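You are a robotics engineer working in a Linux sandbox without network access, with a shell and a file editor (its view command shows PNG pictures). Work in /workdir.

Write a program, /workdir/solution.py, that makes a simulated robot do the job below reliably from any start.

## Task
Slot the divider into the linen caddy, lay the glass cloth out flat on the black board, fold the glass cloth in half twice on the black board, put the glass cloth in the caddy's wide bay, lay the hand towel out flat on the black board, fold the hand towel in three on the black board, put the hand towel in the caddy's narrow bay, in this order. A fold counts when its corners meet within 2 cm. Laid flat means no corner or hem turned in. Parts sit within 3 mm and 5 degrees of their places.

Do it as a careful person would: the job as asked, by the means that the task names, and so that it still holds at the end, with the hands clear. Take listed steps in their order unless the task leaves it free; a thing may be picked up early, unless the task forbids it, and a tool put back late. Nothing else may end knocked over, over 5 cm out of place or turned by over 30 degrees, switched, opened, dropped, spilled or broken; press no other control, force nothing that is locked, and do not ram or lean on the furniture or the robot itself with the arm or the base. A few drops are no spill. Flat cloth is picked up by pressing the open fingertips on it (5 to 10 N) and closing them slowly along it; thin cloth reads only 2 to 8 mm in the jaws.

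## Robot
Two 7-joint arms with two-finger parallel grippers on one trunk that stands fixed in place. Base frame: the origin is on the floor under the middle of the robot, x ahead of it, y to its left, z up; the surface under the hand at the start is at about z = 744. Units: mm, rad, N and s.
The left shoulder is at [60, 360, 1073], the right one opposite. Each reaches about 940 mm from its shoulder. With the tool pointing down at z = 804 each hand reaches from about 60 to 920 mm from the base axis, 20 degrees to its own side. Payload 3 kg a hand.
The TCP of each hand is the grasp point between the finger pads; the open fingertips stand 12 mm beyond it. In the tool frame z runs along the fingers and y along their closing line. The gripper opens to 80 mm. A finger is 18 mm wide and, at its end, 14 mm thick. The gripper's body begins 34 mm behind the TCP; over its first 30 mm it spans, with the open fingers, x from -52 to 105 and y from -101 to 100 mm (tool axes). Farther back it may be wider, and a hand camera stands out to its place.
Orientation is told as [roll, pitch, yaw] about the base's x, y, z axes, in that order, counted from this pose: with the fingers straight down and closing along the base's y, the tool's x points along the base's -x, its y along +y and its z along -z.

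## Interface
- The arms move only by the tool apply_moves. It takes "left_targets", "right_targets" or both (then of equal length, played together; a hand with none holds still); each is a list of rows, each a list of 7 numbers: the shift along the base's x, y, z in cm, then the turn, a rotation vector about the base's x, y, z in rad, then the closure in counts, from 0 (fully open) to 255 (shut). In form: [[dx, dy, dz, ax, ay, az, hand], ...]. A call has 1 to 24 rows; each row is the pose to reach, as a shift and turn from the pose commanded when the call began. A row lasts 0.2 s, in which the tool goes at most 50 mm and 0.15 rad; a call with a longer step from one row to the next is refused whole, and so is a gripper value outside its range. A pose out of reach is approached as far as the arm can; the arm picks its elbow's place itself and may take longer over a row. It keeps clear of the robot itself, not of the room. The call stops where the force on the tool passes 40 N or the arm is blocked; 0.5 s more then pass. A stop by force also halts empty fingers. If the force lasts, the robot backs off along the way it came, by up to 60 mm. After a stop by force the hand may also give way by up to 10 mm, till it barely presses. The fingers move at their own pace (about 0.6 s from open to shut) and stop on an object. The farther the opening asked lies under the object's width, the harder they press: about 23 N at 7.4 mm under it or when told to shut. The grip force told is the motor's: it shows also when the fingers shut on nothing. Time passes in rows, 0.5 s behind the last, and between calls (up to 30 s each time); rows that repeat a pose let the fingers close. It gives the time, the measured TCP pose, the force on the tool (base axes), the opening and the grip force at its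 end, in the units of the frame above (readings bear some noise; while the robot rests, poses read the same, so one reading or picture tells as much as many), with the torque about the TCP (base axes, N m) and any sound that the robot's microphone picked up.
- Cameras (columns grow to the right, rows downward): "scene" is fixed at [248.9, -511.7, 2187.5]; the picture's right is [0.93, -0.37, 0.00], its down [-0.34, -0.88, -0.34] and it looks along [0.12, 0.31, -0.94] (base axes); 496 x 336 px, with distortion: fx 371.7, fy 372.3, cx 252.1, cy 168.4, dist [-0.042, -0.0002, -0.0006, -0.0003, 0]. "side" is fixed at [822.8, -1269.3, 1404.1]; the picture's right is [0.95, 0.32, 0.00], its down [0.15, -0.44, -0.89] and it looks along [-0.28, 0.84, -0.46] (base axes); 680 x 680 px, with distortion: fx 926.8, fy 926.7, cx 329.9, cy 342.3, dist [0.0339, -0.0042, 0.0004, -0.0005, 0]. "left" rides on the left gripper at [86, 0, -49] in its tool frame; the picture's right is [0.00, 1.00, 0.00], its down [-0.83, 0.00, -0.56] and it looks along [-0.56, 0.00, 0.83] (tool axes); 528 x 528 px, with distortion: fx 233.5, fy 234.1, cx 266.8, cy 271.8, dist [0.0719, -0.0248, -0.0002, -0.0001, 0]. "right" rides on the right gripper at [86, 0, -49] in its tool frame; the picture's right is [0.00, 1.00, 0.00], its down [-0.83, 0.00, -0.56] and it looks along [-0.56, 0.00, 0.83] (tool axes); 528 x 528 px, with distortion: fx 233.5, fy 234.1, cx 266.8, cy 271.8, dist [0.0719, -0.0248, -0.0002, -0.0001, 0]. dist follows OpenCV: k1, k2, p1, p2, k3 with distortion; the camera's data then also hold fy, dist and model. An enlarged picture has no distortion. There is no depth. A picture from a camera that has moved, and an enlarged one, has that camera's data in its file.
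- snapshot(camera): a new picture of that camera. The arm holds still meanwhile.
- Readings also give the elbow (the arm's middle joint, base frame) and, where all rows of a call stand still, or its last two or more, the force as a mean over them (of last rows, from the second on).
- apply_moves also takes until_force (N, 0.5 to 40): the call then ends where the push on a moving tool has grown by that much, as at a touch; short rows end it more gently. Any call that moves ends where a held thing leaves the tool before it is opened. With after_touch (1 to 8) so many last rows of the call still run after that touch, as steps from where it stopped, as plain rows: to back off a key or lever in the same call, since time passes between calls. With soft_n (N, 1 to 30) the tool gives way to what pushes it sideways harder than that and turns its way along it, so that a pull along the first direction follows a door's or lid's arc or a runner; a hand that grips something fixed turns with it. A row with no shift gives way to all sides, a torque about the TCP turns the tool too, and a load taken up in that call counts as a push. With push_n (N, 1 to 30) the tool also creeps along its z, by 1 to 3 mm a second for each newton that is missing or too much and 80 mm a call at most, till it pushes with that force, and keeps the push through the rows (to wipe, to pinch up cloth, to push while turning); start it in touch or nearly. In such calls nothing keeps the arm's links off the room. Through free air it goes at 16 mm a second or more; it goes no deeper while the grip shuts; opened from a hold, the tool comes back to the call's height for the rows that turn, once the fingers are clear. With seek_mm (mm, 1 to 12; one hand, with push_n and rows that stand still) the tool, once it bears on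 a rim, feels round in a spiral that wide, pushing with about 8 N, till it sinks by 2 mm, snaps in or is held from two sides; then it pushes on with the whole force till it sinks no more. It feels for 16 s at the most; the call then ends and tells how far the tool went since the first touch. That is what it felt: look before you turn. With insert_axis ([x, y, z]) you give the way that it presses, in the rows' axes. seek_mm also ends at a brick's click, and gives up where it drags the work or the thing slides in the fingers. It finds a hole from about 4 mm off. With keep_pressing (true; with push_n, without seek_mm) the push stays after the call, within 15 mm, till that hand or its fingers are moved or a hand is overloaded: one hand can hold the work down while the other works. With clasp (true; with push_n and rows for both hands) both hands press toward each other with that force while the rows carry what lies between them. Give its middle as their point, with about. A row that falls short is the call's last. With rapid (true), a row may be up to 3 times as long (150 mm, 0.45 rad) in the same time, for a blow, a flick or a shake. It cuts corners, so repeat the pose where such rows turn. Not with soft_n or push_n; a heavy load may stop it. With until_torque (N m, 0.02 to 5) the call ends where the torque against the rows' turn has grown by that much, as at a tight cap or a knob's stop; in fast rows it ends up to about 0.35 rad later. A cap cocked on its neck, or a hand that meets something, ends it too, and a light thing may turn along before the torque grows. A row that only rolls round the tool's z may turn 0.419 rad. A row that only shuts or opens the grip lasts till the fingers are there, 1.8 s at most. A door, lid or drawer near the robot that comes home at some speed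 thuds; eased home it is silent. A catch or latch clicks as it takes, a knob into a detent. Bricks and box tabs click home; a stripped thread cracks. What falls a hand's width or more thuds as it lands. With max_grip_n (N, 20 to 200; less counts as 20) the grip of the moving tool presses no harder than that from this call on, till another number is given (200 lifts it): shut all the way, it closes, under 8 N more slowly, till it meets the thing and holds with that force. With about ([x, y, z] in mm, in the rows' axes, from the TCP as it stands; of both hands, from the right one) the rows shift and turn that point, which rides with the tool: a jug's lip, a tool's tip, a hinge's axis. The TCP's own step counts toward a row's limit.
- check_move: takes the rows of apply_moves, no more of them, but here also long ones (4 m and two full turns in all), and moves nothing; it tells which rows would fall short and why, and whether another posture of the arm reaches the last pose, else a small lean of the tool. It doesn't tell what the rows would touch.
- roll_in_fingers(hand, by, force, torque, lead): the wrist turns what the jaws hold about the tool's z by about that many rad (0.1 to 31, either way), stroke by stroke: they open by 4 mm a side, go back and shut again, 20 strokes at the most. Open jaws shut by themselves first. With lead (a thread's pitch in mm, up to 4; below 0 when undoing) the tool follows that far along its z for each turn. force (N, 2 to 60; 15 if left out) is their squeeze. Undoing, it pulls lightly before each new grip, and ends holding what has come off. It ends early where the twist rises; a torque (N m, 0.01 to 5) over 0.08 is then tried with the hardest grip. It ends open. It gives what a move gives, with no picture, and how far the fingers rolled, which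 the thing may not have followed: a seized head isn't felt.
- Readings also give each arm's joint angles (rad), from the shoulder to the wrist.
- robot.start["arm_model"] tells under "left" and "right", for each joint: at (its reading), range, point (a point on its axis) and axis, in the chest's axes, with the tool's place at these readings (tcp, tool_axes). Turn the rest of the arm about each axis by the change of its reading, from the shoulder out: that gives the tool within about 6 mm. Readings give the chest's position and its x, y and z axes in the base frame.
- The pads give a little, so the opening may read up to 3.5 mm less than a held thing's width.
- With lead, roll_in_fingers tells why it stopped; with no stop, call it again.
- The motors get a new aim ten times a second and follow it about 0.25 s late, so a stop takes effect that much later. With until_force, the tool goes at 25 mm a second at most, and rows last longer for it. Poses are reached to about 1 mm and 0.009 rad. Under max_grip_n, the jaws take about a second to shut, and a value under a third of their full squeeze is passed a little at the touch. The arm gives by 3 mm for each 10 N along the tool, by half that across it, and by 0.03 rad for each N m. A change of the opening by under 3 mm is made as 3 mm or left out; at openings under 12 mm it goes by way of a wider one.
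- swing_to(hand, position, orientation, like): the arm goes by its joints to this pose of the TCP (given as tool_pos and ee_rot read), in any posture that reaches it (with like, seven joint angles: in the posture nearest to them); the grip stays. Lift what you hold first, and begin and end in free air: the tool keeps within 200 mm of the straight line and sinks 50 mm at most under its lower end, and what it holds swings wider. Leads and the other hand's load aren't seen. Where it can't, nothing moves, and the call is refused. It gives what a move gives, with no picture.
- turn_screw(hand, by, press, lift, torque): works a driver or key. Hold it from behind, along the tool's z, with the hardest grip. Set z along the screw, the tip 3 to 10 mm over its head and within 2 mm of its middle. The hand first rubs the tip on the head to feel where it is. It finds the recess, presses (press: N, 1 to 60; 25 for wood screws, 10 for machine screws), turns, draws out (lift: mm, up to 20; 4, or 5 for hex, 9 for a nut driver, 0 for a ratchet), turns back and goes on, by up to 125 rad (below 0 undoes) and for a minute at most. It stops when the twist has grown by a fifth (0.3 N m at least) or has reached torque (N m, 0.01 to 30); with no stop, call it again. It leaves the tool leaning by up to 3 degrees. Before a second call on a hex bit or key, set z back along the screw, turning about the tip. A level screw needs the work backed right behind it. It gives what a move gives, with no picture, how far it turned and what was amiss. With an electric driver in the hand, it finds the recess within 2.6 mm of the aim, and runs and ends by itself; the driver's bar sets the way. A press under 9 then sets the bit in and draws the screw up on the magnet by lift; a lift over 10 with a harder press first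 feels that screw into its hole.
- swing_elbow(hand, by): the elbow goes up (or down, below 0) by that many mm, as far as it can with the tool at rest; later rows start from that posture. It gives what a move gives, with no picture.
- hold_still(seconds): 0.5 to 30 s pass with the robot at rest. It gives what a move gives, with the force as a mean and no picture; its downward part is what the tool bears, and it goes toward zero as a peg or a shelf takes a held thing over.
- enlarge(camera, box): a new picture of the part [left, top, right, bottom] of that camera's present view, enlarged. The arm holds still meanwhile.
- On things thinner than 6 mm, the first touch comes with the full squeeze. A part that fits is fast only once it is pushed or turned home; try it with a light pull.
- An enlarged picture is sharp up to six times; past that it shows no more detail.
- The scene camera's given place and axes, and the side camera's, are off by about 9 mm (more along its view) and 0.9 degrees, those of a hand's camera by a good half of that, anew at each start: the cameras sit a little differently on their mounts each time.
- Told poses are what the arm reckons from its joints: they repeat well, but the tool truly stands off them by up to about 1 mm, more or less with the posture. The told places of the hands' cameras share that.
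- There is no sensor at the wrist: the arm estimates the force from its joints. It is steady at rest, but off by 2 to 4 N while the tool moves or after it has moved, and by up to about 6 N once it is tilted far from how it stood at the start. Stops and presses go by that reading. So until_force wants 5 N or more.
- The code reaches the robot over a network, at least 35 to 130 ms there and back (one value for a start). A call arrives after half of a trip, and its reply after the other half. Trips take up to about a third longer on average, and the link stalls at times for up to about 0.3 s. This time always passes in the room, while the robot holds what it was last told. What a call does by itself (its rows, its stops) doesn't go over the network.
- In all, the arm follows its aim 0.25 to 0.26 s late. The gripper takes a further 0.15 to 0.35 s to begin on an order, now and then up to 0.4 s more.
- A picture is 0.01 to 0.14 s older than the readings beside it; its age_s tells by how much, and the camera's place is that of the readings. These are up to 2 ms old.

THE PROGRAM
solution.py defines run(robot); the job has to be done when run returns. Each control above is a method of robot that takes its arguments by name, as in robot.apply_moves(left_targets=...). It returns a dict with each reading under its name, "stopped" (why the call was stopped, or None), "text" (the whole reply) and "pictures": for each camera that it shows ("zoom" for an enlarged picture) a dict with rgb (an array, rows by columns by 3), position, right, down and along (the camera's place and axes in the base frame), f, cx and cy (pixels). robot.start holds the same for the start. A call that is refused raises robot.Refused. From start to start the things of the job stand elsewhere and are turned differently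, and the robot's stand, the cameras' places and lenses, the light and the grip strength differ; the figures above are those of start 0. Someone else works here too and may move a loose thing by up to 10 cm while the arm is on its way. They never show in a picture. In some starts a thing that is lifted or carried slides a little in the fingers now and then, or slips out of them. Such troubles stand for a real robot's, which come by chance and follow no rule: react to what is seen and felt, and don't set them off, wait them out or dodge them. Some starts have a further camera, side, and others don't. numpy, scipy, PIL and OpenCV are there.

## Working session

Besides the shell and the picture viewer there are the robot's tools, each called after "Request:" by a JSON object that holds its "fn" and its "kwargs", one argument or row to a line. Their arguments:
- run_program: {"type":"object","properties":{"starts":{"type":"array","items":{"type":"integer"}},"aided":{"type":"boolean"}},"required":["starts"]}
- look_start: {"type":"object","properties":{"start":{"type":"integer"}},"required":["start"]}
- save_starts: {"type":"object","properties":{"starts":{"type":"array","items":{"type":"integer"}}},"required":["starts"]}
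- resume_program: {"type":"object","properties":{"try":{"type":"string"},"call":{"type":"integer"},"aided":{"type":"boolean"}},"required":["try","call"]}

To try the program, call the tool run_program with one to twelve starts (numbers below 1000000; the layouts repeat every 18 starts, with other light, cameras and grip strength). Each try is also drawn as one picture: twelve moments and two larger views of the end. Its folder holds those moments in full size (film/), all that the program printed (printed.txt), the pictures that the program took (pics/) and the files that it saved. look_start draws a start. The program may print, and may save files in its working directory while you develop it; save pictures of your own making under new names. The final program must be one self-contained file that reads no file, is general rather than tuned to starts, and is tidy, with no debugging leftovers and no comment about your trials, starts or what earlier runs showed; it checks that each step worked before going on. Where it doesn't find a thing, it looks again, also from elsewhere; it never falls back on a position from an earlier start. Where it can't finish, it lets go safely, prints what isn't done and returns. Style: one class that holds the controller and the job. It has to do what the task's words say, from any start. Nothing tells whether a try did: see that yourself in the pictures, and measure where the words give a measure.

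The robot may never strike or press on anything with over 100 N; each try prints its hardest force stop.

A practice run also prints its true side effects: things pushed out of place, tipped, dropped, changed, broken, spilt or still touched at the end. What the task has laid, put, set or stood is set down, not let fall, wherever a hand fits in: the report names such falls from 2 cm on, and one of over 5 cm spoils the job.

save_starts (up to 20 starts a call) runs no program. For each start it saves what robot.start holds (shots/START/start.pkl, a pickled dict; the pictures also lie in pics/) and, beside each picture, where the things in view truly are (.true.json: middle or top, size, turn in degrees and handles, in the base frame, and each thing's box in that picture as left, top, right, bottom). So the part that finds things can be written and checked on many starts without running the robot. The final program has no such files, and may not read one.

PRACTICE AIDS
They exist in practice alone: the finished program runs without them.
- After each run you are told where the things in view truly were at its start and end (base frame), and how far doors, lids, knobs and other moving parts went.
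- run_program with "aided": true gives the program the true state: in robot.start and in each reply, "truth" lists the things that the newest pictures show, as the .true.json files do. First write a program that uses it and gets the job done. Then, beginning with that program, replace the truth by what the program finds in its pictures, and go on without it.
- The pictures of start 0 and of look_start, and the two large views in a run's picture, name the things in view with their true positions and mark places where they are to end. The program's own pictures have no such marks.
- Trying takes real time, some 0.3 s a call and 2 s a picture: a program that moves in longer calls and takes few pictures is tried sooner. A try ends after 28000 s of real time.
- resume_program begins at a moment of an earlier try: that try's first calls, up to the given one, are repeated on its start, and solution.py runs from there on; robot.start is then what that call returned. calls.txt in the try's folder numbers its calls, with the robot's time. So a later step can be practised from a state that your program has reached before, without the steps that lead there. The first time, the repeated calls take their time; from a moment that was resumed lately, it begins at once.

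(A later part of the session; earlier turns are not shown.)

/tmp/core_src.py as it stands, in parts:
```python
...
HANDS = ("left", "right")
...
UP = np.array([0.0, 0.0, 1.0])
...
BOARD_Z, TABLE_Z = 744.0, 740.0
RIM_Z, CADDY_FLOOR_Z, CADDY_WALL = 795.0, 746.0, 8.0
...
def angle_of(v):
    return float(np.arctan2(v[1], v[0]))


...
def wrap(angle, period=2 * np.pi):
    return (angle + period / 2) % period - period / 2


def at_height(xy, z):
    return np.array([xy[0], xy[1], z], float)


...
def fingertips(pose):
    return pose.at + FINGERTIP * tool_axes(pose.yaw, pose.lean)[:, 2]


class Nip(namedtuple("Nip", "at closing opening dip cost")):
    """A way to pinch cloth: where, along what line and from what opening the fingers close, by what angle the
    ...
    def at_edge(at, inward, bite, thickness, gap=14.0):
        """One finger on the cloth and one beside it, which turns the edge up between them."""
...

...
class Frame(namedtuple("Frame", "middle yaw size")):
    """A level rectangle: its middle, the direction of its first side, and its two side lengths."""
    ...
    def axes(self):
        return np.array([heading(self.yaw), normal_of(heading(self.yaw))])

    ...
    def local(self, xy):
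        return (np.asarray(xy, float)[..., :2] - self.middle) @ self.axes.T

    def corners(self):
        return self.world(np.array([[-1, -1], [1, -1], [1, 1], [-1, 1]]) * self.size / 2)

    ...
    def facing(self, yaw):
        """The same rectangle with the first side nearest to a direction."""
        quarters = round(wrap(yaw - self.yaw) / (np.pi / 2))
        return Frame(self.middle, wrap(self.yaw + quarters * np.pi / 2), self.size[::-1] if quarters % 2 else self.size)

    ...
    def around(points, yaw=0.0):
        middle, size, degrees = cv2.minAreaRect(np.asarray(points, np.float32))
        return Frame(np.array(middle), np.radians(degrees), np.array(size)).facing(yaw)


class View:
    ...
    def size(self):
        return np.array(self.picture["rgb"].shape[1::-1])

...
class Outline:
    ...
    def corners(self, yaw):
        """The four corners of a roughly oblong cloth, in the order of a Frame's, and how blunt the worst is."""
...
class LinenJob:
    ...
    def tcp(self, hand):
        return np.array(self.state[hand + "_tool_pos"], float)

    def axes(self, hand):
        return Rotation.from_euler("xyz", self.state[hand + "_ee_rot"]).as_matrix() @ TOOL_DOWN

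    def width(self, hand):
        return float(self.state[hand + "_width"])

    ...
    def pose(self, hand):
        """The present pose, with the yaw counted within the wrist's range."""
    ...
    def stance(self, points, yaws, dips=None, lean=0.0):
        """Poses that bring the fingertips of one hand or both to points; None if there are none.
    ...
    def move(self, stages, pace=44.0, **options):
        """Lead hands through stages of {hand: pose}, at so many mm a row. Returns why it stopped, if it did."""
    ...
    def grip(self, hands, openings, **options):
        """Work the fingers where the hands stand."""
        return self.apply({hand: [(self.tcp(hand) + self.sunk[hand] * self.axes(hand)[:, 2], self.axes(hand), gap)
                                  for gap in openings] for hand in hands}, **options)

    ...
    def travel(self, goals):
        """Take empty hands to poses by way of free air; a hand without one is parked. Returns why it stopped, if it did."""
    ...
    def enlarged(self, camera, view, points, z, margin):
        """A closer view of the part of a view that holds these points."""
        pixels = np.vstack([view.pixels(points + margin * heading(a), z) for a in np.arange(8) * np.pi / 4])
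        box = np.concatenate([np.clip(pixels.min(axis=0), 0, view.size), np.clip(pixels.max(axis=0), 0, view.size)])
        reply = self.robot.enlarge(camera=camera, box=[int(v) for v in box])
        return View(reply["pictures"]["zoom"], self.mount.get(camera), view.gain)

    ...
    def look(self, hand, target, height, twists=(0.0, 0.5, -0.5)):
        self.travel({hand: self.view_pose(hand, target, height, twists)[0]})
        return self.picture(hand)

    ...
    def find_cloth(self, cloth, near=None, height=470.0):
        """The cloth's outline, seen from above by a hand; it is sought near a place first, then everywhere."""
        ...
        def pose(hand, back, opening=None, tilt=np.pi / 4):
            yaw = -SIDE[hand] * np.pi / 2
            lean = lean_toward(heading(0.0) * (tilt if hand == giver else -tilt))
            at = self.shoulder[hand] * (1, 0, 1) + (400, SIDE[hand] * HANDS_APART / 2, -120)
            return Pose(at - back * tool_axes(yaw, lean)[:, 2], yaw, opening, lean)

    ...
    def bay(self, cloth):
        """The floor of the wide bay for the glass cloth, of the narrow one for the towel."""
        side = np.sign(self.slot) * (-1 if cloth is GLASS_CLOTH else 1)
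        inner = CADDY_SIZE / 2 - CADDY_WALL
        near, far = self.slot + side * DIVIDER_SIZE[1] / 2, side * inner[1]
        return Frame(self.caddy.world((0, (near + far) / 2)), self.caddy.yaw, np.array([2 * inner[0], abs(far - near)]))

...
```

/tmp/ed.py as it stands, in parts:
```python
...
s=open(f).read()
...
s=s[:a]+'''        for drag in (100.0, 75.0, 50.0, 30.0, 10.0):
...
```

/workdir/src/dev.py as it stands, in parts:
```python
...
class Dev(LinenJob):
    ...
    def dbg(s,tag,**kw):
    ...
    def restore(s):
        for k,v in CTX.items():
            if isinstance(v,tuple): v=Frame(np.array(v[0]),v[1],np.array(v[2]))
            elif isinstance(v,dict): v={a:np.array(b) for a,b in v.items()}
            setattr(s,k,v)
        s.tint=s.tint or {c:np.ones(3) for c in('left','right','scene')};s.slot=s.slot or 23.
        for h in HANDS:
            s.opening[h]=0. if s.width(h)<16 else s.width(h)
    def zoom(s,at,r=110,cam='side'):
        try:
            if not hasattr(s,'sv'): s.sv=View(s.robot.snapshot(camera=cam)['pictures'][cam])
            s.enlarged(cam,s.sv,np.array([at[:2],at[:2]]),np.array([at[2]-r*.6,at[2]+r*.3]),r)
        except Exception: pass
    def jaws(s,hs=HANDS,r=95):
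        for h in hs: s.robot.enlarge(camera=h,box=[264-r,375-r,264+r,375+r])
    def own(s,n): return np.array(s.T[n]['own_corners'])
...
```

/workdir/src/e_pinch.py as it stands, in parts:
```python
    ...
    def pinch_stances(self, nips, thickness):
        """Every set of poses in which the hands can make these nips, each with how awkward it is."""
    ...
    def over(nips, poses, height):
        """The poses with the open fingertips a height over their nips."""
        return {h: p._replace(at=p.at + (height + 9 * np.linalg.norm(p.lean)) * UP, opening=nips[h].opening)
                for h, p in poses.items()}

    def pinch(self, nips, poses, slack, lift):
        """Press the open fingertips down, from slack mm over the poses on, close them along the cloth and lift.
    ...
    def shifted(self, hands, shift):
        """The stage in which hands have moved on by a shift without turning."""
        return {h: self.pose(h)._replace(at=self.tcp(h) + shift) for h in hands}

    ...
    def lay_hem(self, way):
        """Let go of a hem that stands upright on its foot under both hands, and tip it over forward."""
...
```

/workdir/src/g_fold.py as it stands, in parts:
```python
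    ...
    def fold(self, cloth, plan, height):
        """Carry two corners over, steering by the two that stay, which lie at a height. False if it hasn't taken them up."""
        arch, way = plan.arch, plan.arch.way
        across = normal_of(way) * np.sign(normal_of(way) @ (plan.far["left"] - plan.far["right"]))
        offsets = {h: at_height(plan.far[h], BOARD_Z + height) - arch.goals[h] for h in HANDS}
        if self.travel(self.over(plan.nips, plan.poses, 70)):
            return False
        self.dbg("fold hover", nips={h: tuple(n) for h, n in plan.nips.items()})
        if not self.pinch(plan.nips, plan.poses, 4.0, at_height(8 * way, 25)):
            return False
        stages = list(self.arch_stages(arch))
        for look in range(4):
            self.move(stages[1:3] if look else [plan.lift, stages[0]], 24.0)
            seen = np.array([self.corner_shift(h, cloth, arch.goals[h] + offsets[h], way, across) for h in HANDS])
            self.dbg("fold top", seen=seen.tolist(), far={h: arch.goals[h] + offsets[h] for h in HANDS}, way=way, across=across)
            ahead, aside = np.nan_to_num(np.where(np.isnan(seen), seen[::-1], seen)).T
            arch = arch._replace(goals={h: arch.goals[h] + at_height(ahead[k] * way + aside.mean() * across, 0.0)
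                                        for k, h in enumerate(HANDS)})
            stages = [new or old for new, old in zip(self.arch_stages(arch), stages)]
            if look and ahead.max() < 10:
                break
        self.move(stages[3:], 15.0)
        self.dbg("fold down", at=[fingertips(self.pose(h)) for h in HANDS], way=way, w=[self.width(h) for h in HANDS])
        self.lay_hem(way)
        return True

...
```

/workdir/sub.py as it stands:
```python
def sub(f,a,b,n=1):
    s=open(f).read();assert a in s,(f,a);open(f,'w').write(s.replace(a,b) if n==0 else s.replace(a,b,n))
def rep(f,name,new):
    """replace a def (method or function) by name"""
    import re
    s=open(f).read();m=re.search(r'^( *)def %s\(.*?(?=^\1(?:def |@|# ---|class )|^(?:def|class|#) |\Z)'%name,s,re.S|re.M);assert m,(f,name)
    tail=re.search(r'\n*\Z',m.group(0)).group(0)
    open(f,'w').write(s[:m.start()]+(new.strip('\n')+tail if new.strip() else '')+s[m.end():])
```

View /workdir/view/a.png

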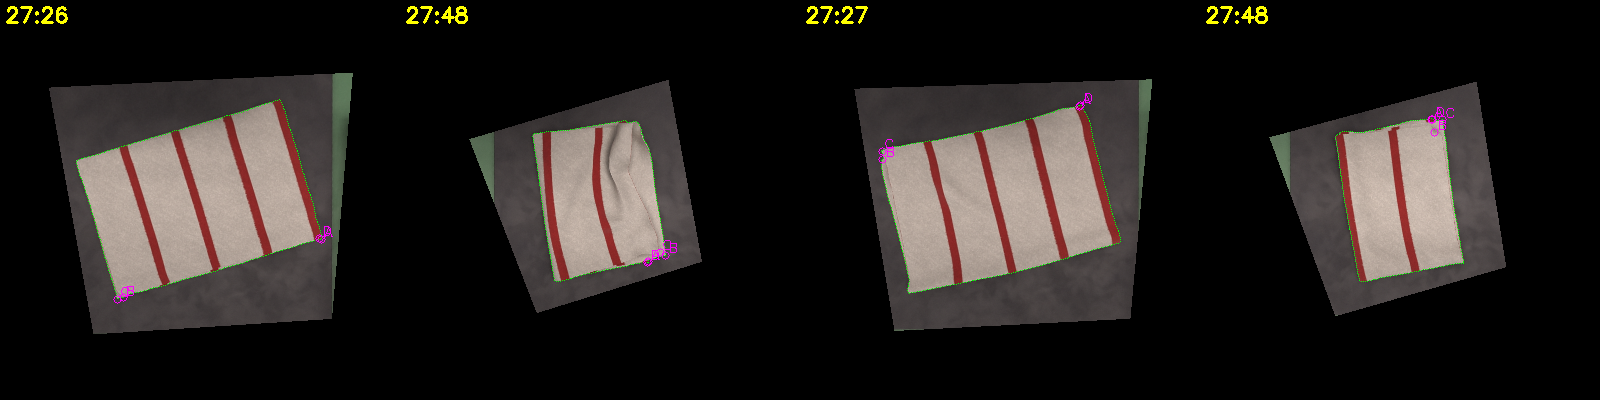

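```bash
cd /workdir && tail -2 runs/029_start27/calls.txt; cat > /tmp/p.py <<'EOF'
from sub import *
f='src/e_pinch.py'
rep(f,'lay_hem','''    def lay_hem(self, hands, way):
        """Let go of a hem that stands upright on its foot under the hands, and tip it over forward."""
        def stages(*steps):
            return [self.stance({h: fingertips(pose) + at_height(ahead * way, up) for h, pose in start.items()},
                                {h: pose.yaw for h, pose in start.items()}) or self.shifted(hands, 0.0) for ahead, up in steps]

        start = {h: self.pose(h) for h in hands}
        self.move(stages((12, -4)), 12.0)
        self.dbg("tilted")
        self.grip(hands, [18.0])
        self.dbg("opened")
        self.move(stages((24, -9), (33, -13)), 14.0)
        self.dbg("stroked")
        self.move([self.shifted(hands, height * UP) for height in (28, 110)])
''')
sub('src/g_fold.py',"self.lay_hem(way)","self.lay_hem(HANDS, way)")
EOF
PYTHONPATH=. python3 /tmp/p.py; cat > exp/e16.py <<'EOF'
VAR=0
class Exp(Dev):
    fine=False;watch=['right']
    def shot(s,tag):
        c=s.tcp('right');s.zoom(c-[0,0,min(90,(c[2]-760))],130);s.dbg('see',what=tag,w=s.width('right'),at=fingertips(s.pose('right')))
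    def main(s):
        s.restore();c=(GLASS_CLOTH,HAND_TOWEL)[VAR//10];s.cur=c.name;h='right';v=VAR%10
        o=s.find_cloth(c,s.board.middle,380.);P=Frame.around(o.points);P=P.facing(P.yaw+np.pi/2*np.argmax(P.size));s.dbg('look',outline=o.points)
        k=P.local(s.own(c.name).mean(0));bay=s.bay(c);th=c.layer*1.8
        hem=P.axes[0]*np.sign(k[0]);out=[hem,-hem,-hem,hem,-P.axes[1]*np.sign(k[1]),hem][v];L=P.size[int(v==4)]
        edge=P.middle+L/2*out
        nip=[Nip.at_edge(edge,-out,32,th),Nip.at_edge(edge,-out,40,th),Nip(edge-52*out,-out,70.,0.,0.),Nip(P.middle,-out,80.,0.,0.),Nip.at_edge(edge,-out,40,th),Nip(edge-52*out,-out,70.,0.,0.)][v]
        ways=[w*bay.axes[int(v==4)] for w in(1,-1)];way=max(ways,key=lambda w:w@out);swing=wrap(angle_of(way)-angle_of(out))
        poses=min(s.pinch_stances({h:nip},th),key=lambda o:abs(o[1][h].yaw-.3))[1];yaw=poses[h].yaw;nips={h:nip}
        s.dbg('pair',nips={h:tuple(nip)});s.travel(s.over(nips,poses,70));s.pinch(nips,poses,9.,at_height(-8*out*(v!=3),30));s.shot('pinched');s.jaws([h])
        S=lambda *path:[s.stance({h:at_height(xy,z)},{h:yaw+share*swing}) for xy,z,share in path]
        F=CADDY_FLOOR_Z
        if v==3:
            s.move(S((nip.at,RIM_Z+100,0)),20.);s.shot('up');s.move(S((bay.middle,RIM_Z+100,1),(bay.middle,F+70,1)),25.);s.shot('over');s.move(S((bay.middle,F+8,1)),12.);s.shot('down')
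            s.grip([h],[0,0,80,80,80],push_n=4.);s.move([s.shifted([h],110*UP)])
        else:
            lip=[29,35,52,0,35,52][v];tail=L-[12,20,85,0,20,85][v];foot=bay.middle-L/2*way
            s.move(S((nip.at-.45*tail*out,BOARD_Z+.75*tail,0),(nip.at-.8*tail*out,RIM_Z+tail+25,0)),30.);s.shot('up')
            s.move(S((foot-5*way,RIM_Z+tail+25,1),(foot-5*way,F+tail+8,1)),30.);s.shot('over')
            end=bay.middle+(L/2-lip)*way
            s.move(S((foot+50*way,F+tail-25,1),(end-20*way,F+45,1),(end,F+(8 if lip==52 else 22),1)),20.);s.shot('down')
            if lip==52: s.grip([h],[0,0,70,70,70],push_n=4.);s.move([s.shifted([h],110*UP)])
            else: s.lay_hem([h],way)
        w=s.look(h,bay.middle,330);s.enlarged(h,w,bay.corners(),F,20);C=s.own(c.name);s.dbg('stowed',d=[round(np.linalg.norm(a-b)) for a,b in combinations(C,2)])
EOF
./v.sh e16 0
```

```text
184 303.2 s snapshot
185 303.5 s enlarge
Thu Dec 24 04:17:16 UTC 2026
```

```bash
cd /workdir && ls src exp && wc -l src/* && cat src/a_head.py src/b1_view.py
```

```text
exp:
ctx.py
e10.py
e11.py
e12.py
e13.py
e14.py
e15.py
e16.py
e3.py
e4.py
e5.py
e6.py
e7.py
e8.py
e9.py

src:
a_head.py
b1_view.py
b2_cloth.py
c_motion.py
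d_look.py
d_z_divider.py
dev.py
e_pinch.py
f_spread.py
g_fold.py
h_stow.py
  137 src/a_head.py
  304 src/b1_view.py
  160 src/b2_cloth.py
  253 src/c_motion.py
  132 src/d_look.py
  159 src/d_z_divider.py
   68 src/dev.py
   95 src/e_pinch.py
  249 src/f_spread.py
  106 src/g_fold.py
   27 src/h_stow.py
 1690 total
"""Fit a linen caddy's divider, then spread, fold and stow a glass cloth and a hand towel.

Lengths are in mm, angles in rad, places in the robot's base frame.
"""
from collections import namedtuple
from itertools import combinations, product

import cv2
import numpy as np
from scipy import ndimage
from scipy.optimize import least_squares
from scipy.spatial.transform import Rotation

HANDS = ("left", "right")
SIDE = {"left": 1.0, "right": -1.0}
OTHER = {"left": "right", "right": "left"}
TOOL_DOWN = np.diag([-1.0, 1.0, -1.0])
UP = np.array([0.0, 0.0, 1.0])

# The arm.
UPPER_ARM, FOREARM, WRIST_OFFSET, HAND_LENGTH = 326.6, 392.8, 88.0, 207.0
WRIST_FAR, WRIST_NEAR, WRIST_OUT = 709.0, 205.0, 145.0
YAW_RANGE = (-3.45, 1.9)                # of the left tool against its arm; mirrored on the right
FINGERTIP = 12.0                        # beyond the TCP
GIVE = 0.3                              # mm for each N along the tool
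CAMERA_MOUNT = np.array([86.0, 0.0, -48.0])
FINGER_ROW, PALM_ROW = 0.22, 0.68       # a hand's own parts show below these slopes in its picture
HAND_SPHERES = np.array([[0, 0, -250, 50], [0, 0, -200, 50], [0, 0, -150, 48], [0, 0, -110, 50], [0, 0, -65, 36],
                         [42, -42, -130, 32], [-38, 0, -95, 24], [0, 40, -65, 36], [0, -40, -65, 36],
                         [0, 76, -65, 34], [0, -76, -65, 34], [88, 0, -55, 28], [0, 18, -5, 18], [0, -18, -5, 18]], float)
UNDERSIDE = np.array([[x, y, -34.0] for x in (-52, -10, 34) for y in np.linspace(-101, 101, 15)]
                     + [[x, y, -34.0] for x in (66, 86, 105) for y in (-22, 0, 22)])    # of gripper and camera

# The workplace.
BOARD_Z, TABLE_Z = 744.0, 740.0
RIM_Z, CADDY_FLOOR_Z, CADDY_WALL = 795.0, 746.0, 8.0
CADDY_SIZE = np.array([306.0, 374.0])
SLOT_OFFSET = 23.0                      # from the caddy's middle
DIVIDER_SIZE, DIVIDER_HEIGHT = np.array([288.0, 12.0]), 52.0

# Handling.
TRAVEL_Z = 890.0
ARM_GAP = 22.0                          # kept between the arms
HEM_INSET = 12.0                        # a corner is pinched so far along its hem
HEM_LIP = 29.0                          # the strip along a pinched hem that stands upright in the fingers
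HEM_FOOT = 18.0                         # how far that strip stands out under the fingertips
PINCH_PUSH = 7.0                        # N
PINCH_DRAW = 10.0                       # closing draws the cloth so far toward the pinch
HANDS_APART = 135.0                     # along a divider that one hand passes to the other
DIVIDER_BITE = 13.0                     # the TCP under the divider's top

# A cloth: its sides, how high one layer holds a pressing finger, and how much of a hem the fingers take.
Cloth = namedtuple("Cloth", "name long short layer bite")
GLASS_CLOTH = Cloth("glass cloth", 427.0, 309.0, 2.0, 26.0)
HAND_TOWEL = Cloth("hand towel", 354.0, 244.0, 3.7, 27.0)

# A tool pose: TCP, turn about the vertical, opening, and lean (a rotation vector; None: as reach needs).
Pose = namedtuple("Pose", "at yaw opening lean", defaults=(None, None, None))

# A tip of a cloth's outline: its place, the ways along its two edges, the angle between these, how much
# it looks like a corner that lies open, and how often it has been tried.
Tip = namedtuple("Tip", "at edges angle square misses", defaults=(0.0,))

# A planned hang: how awkward it is, the tips, their nips and poses, the stages up and down, and the place.
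Hang = namedtuple("Hang", "cost tips nips poses up down place")

# A planned fold: how awkward it is, its nips and their poses, the stage that lifts them, the arch that
# follows, where the corners that stay are expected, and the footprint that results.
Fold = namedtuple("Fold", "cost nips poses lift arch far after")

# The way of two hands over a fold: where the fingertips end, the direction, the height, the yaws, and by
# how much the hands lean on the way so as to see ahead.
Arch = namedtuple("Arch", "goals way rise yaws peek")


class Trouble(Exception):
    """A step did not work."""


def unit(v):
    v = np.asarray(v, float)
    return v / max(np.linalg.norm(v), 1e-9)


def heading(angle):
    return np.array([np.cos(angle), np.sin(angle)])


def angle_of(v):
    return float(np.arctan2(v[1], v[0]))


def normal_of(v):
    return np.array([-v[1], v[0]])


def wrap(angle, period=2 * np.pi):
    return (angle + period / 2) % period - period / 2


def at_height(xy, z):
    return np.array([xy[0], xy[1], z], float)


def turn(vector):
    return cv2.Rodrigues(np.asarray(vector, float))[0]


def turn_between(first, second):
    return Rotation.from_matrix(second @ first.T).as_rotvec()


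def tool_axes(yaw, lean):
    return turn(lean) @ turn(yaw * UP) @ TOOL_DOWN


def lean_toward(way):
    """The lean that points the fingers toward a level direction, by as many rad as that is long."""
    return at_height(-normal_of(way), 0.0)


def fingertips(pose):
    return pose.at + FINGERTIP * tool_axes(pose.yaw, pose.lean)[:, 2]


class Nip(namedtuple("Nip", "at closing opening dip cost")):
    """A way to pinch cloth: where, along what line and from what opening the fingers close, by what angle the
    finger behind dips under the one ahead, and how much less it is liked than the best way."""

    @staticmethod
    def at_edge(at, inward, bite, thickness, gap=14.0):
        """One finger on the cloth and one beside it, which turns the edge up between them."""
        return Nip(at + (bite - gap) / 2 * inward, inward, bite + gap, (thickness - 1.2) / (bite + gap + 14), 0.0)

    def fingers(self):
        return self.at + np.outer((1, -1), self.closing) * (self.opening / 2 + 7)


class Frame(namedtuple("Frame", "middle yaw size")):
    """A level rectangle: its middle, the direction of its first side, and its two side lengths."""

    @property
    def axes(self):
        return np.array([heading(self.yaw), normal_of(heading(self.yaw))])

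    def world(self, local):
        return self.middle + np.asarray(local, float) @ self.axes

    def local(self, xy):
        return (np.asarray(xy, float)[..., :2] - self.middle) @ self.axes.T

    def corners(self):
        return self.world(np.array([[-1, -1], [1, -1], [1, 1], [-1, 1]]) * self.size / 2)

    def outside(self, xy):
        """How far points lie outside the rectangle; below 0 inside."""
        return np.max(np.abs(self.local(xy)) - self.size / 2, axis=-1)

    def facing(self, yaw):
        """The same rectangle with the first side nearest to a direction."""
        quarters = round(wrap(yaw - self.yaw) / (np.pi / 2))
        return Frame(self.middle, wrap(self.yaw + quarters * np.pi / 2), self.size[::-1] if quarters % 2 else self.size)

    @staticmethod
    def around(points, yaw=0.0):
        middle, size, degrees = cv2.minAreaRect(np.asarray(points, np.float32))
        return Frame(np.array(middle), np.radians(degrees), np.array(size)).facing(yaw)


class View:
    """A picture with its camera.

    mount corrects a hand camera's told place (shift and turn, in its own axes); gain scales the colours.
    """

    def __init__(self, picture, mount=None, gain=1.0):
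        self.picture, self.gain = picture, gain
        self.last_row = np.inf if mount is None else FINGER_ROW
        self.eye = np.array(picture["position"], float)
        self.axes = np.array([picture["right"], picture["down"], picture["along"]], float).T
        if mount is not None:
            self.eye = self.eye + self.axes @ mount[:3]
            self.axes = self.axes @ turn(mount[3:])
        self.focal = np.array([picture["f"], picture.get("fy") or picture["f"]], float)
        self.centre = np.array([picture["cx"], picture["cy"]], float)
        self.lens = np.zeros(5) if picture.get("dist") is None else np.array(picture["dist"], float)

    @property
    def rgb(self):
        return (self.picture["rgb"] * self.gain).astype(np.float32)

    @property
    def size(self):
        return np.array(self.picture["rgb"].shape[1::-1])

    def distort(self, ideal):
        k1, k2, p1, p2, k3 = self.lens
        x, y = ideal[..., 0], ideal[..., 1]
        r2 = np.minimum(x * x + y * y, 3.0)
        gain = 1 + r2 * (k1 + r2 * (k2 + r2 * k3))
        return np.stack([x * gain + 2 * p1 * x * y + p2 * (r2 + 2 * x * x),
                         y * gain + p1 * (r2 + 2 * y * y) + 2 * p2 * x * y], -1)

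    def ideal(self, xy, z):
        xy = np.asarray(xy, float)
        seen = (xy - self.eye[:2]) @ self.axes[:2] + (np.asarray(z, float) - self.eye[2])[..., None] * self.axes[2]
        return seen[..., :2] / np.maximum(seen[..., 2:], 1.0)

    def pixels(self, xy, z):
        return self.distort(self.ideal(xy, z)) * self.focal + self.centre

    def shows(self, xy, z):
        """Whether points are in the picture, clear of the hand's own fingers."""
        ideal = self.ideal(xy, z)
        pixels = self.distort(ideal) * self.focal + self.centre
        inside = np.all((pixels >= 1) & (pixels <= self.size - 2), axis=-1)
        return inside & (ideal[..., 1] < self.last_row)

    def on_level(self, pixels, z):
        """Where the rays of pixels meet a height."""
        bent = (np.asarray(pixels, float) - self.centre) / self.focal
        ideal = bent
        for _ in range(6):
            ideal = ideal + bent - self.distort(ideal)
        rays = ideal @ self.axes[:, :2].T + self.axes[:, 2]
        return self.eye[:2] + rays[..., :2] * ((z - self.eye[2]) / rays[..., 2])[..., None]

    def colours(self, xy, z):
        """The colours at a grid of points."""
        pixels = self.pixels(xy, z).astype(np.float32)
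        return cv2.remap(self.rgb, pixels, None, cv2.INTER_LINEAR, borderMode=cv2.BORDER_REPLICATE)


class Plan:
    """A picture redrawn to scale as it falls on a level plane; rows run along x, columns along y."""

    def __init__(self, view, middle, reach, z, step):
        self.step, self.origin = step, np.asarray(middle[:2], float) - reach
        ticks = np.arange(0, 2 * reach, step)
        self.xy = self.origin + np.stack(np.meshgrid(ticks, ticks, indexing="ij"), -1)
        self.seen = view.shows(self.xy, z)
        self.rgb = view.colours(self.xy, z)


def greenness(rgb):
    return (rgb[..., 1] - np.maximum(rgb[..., 0], 0.5 * (rgb[..., 0] + rgb[..., 2]))) / (rgb[..., 1] + 8)


def is_green(rgb):
    return (greenness(rgb) > 0.1) & (rgb[..., 2] < 1.2 * rgb[..., 1])


def is_grey(rgb):
    return (np.ptp(rgb, axis=-1) < 0.3 * rgb.max(axis=-1) + 2) & (greenness(rgb) < 0.06)


def is_wood(rgb):
    red, green, blue = np.moveaxis(rgb, -1, 0)
    return (red > 1.08 * green) & (green > 1.04 * blue) & (red > 1.25 * blue + 4)


def redness(rgb):
    return (rgb[..., 0] - rgb[..., 1]) / (rgb[..., 0] + 8)


def disc(radius):
    return cv2.getStructuringElement(cv2.MORPH_ELLIPSE, (2 * radius + 1, 2 * radius + 1))


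def opened(mask, radius):
    return cv2.morphologyEx(mask.astype(np.uint8), cv2.MORPH_OPEN, disc(radius)) > 0


def closed(mask, radius):
    return cv2.morphologyEx(mask.astype(np.uint8), cv2.MORPH_CLOSE, disc(radius)) > 0


def largest(mask):
    labels, count = ndimage.label(mask)
    return labels == 1 + np.argmax(np.bincount(labels.ravel())[1:]) if count else mask


# How a box-shaped thing stands out: the height of its top, the shade that changes at its edge, and a test
# of the colours just inside and just outside that edge.
Looks = namedtuple("Looks", "top shade parts")
BOARD_LOOKS = Looks(BOARD_Z, lambda c: c[..., 1], lambda inner, outer: is_grey(inner) & is_green(outer))
CADDY_LOOKS = Looks(RIM_Z, lambda c: c[..., 0] - 0.5 * c[..., 2],
                    lambda inner, outer: is_wood(inner) & (inner[..., 0] > 85)
                    & (~is_wood(outer) | (outer[..., 0] < 0.6 * inner[..., 0])))
DIVIDER_LOOKS = Looks(TABLE_Z + DIVIDER_HEIGHT, lambda c: c[..., 1] - 0.8 * c[..., 0],
                      lambda inner, outer: (redness(inner) > 0.1) & (redness(outer) < 0.05))


def edge_pixels(view, points, outward, z, reach, looks):
    """Look across a straight edge at points along it; returns the pixels at which the shade changes."""
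    spans = np.linalg.norm(view.pixels(points + outward, z) - view.pixels(points, z), axis=-1)
    steps = 0.25 / np.maximum(spans, 0.05)
    half = int(np.ceil(reach / steps.min())) + 14
    offsets = steps[:, None] * np.arange(-half, half + 1)
    lines = points[:, None] + offsets[..., None] * outward
    colours, seen = view.colours(lines, z), view.shows(lines, z)
    smooth = ndimage.uniform_filter1d(colours, 5, axis=1)
    fits = looks.parts(smooth[:, :-24], smooth[:, 24:]) & seen[:, :-24] & seen[:, 24:]
    fits &= np.abs(offsets[:, 12:-12]) <= reach
    slope = np.abs(ndimage.gaussian_filter1d(looks.shade(colours), 3.0, axis=1, order=1))
    found = []
    for row in np.flatnonzero(fits.any(axis=1)):
        i = 12 + int(np.argmax(slope[row, 12:-12] * fits[row]))
        before, peak, after = slope[row, i - 1:i + 2]
        if peak > max(before, after):
            shift = 0.5 * (before - after) / (before - 2 * peak + after)
            found.append(lines[row, i] + shift * steps[row] * outward)
    return view.pixels(np.reshape(found, (-1, 2)), z)


def frame_sides(frame, spacing, inset=6.0):
    """For each side of a rectangle: its axis, its sign, points along it and the way outward."""
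    for axis in (0, 1):
        span = max(frame.size[1 - axis] / 2 - inset, 2.0)
        along = np.linspace(-span, span, max(int(2 * span / spacing), 3))
        for sign in (-1, 1):
            outward = sign * frame.axes[axis]
            yield axis, sign, frame.middle + outward * frame.size[axis] / 2 + along[:, None] * frame.axes[1 - axis], outward


def box_edges(view, frame, reach, looks):
    """What a view shows of a box's outline, near a footprint: for each side its pixels, height, axis and sign."""
    for axis, sign, points, outward in frame_sides(frame, 14.0, reach / 2 + 6):
        z = TABLE_Z if (view.eye[:2] - points[0]) @ outward > 0 else looks.top
        points = points[view.shows(points, z)]
        pixels = edge_pixels(view, points, outward, z, reach, looks) if len(points) > 2 else []
        if len(pixels):
            yield pixels, z, axis, sign


def side_misfit(view, pixels, z, frame, axis, sign):
    """By how many pixels edge points miss a side of a rectangle."""
    points = view.on_level(pixels, z)
    spans = np.linalg.norm(view.pixels(points + frame.axes[axis], z) - view.pixels(points, z), axis=-1)
    return (sign * frame.local(points)[:, axis] - frame.size[axis] / 2) * spans


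def fit_box(view, frame, reaches, looks):
    """Shift and turn a box's footprint until it fits a view, seeking its edges within ever smaller reaches.

    Returns the footprint and, for each axis and sign, how many edge points bear that side out.
    """
    def misfits(x):
        return [side_misfit(view, pixels, z, Frame(x[:2], x[2], frame.size), axis, sign) for pixels, z, axis, sign in edges]

    for reach in reaches:
        edges = list(box_edges(view, frame, reach, looks))
        first = np.array([*frame.middle, frame.yaw])
        x = least_squares(lambda x: np.concatenate(misfits(x) + [(x - first) * (0.01, 0.01, 1.0)]), first,
                          loss="soft_l1", f_scale=1.5, x_scale=(1, 1, 0.01)).x
        frame = Frame(x[:2], x[2], frame.size)
    support = np.zeros((2, 2), int)
    for (_, _, axis, sign), misfit in zip(edges, misfits(x)):
        support[axis, int(sign > 0)] = np.sum(np.abs(misfit) < 3)
    return frame, support


def divider_seen(view, table, caddy, z):
    """The outline of the long, dark brown thing as it falls on a height; None if the view doesn't show it."""
    plan = Plan(view, view.eye, 2.2 * (view.eye[2] - z), z, (view.eye[2] - z) / 200)
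    rgb = cv2.GaussianBlur(plan.rgb, (0, 0), 1.0)
    rosy = (rgb[..., 0] + 3) * (rgb[..., 2] + 3) > 0.985 * (rgb[..., 1] + 3) ** 2
    clear = np.min([caddy.outside(view.eye[:2] + (plan.xy - view.eye[:2]) * (view.eye[2] - level) / (view.eye[2] - z))
                    for level in (TABLE_Z, RIM_Z)], axis=0) > 6
    brown = (rosy | clear) & (redness(rgb) > 0.065) & (redness(rgb) < 0.42) & plan.seen & (table.outside(plan.xy) < 0)
    labels, _ = ndimage.label(closed(opened(closed(brown, 1), 2), 3))
    for label in np.argsort(-np.bincount(labels.ravel())[1:])[:4]:
        points = plan.xy[labels == label + 1]
        frame = Frame(points.mean(axis=0), angle_of(np.linalg.eigh(np.cov(points.T))[1][:, 1]), None)
        along, across = frame.local(points).T
        size = np.array([np.ptp(along), len(points) * plan.step ** 2 / np.ptp(along)])
        if size[0] > 100 and across.std() < 35:
            return Frame(frame.world(((along.min() + along.max()) / 2, 0)), frame.yaw, size)
    return None


def slot_side(view, caddy):
    """On which side of the caddy's middle its end walls bear the ribs of the slot."""
    def contrast(side):
        local = np.stack(np.meshgrid((caddy.size[0] / 2 - CADDY_WALL - np.array([3, 5, 7])) * [[1], [-1]],
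                                     side * SLOT_OFFSET + np.arange(-17, 18), indexing="ij"), -1)
        return view.colours(caddy.world(local), RIM_Z - 4)[..., 0].std(axis=1).sum()

    return max((1, -1), key=contrast)


def survey(view):
    """Rough places of the table, the board and the caddy in a wide view; None for what isn't seen."""
    plan = Plan(view, (600, -200), 1100, BOARD_Z, 5.0)
    rgb = cv2.GaussianBlur(plan.rgb, (0, 0), 1.0)
    labels, _ = ndimage.label(opened(is_green(rgb) & plan.seen, 2))
    areas = np.bincount(labels.ravel())
    green = (labels > 0) & (areas[labels] > max(800, 0.15 * areas[1:].max(initial=0)))
    if not green.any():
        return None, None, None
    table = Frame.around(plan.xy[green])
    on_table = plan.seen & (table.outside(plan.xy) < -10)
    dark = rgb.mean(axis=-1) < 1.15 * np.median(rgb[green][:, 1])
    found = []
    for mask in (is_grey(rgb) & dark, is_wood(rgb)):
        mask = largest(opened(closed(mask & on_table, 1), 12))
        found.append(Frame.around(plan.xy[mask], table.yaw) if mask.sum() > 1200 else None)
    return table, *found


def tint_of(views, board):
    """The gains that make the black board neutral in one camera's views."""
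    grid = board.world(np.stack(np.meshgrid(*np.outer(board.size, np.linspace(-0.35, 0.35, 30))), -1))
    colour = np.median(np.vstack([view.colours(grid, BOARD_Z)[view.shows(grid, BOARD_Z)] for view in views]), axis=0)
    return colour.mean() / colour


def calibrate(shots, board, mounts, tints):
    """Fit the board and the hand cameras' mounts to the board's edges in shots of (hand, picture).

    Returns the board, the mounts and the typical misfit in pixels.
    """
    scale = np.array([5.0, 5.0, 5.0, 0.01, 0.01, 0.01])

    def unpack(x):
        return Frame(x[:2], x[2], x[3:5]), {"left": x[5:11] * scale, "right": x[11:17] * scale}

    def misfit(x):
        frame, mount = unpack(x)
        parts = [side_misfit(View(picture, mount[hand]), pixels, z, frame, axis, sign) / 0.4
                 for hand, picture, pixels, z, axis, sign in edges]
        return np.concatenate(parts + [x[5:], (x[:5] - first[:5]) / 100])

    x = first = np.concatenate([board.middle, [board.yaw], board.size, mounts["left"] / scale, mounts["right"] / scale])
    for reach in (70.0, 12.0, 4.0):
        edges = [(hand, picture, *edge) for hand, picture in shots
                 for edge in box_edges(View(picture, mounts[hand], tints[hand]), board, reach, BOARD_LOOKS)]
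        x = least_squares(misfit, x, loss="soft_l1" if reach > 20 else "cauchy", f_scale=2.0, x_scale="jac", max_nfev=25).x
        board, mounts = unpack(x)
    return board, mounts, 0.4 * float(np.median(np.abs(misfit(x))))
```

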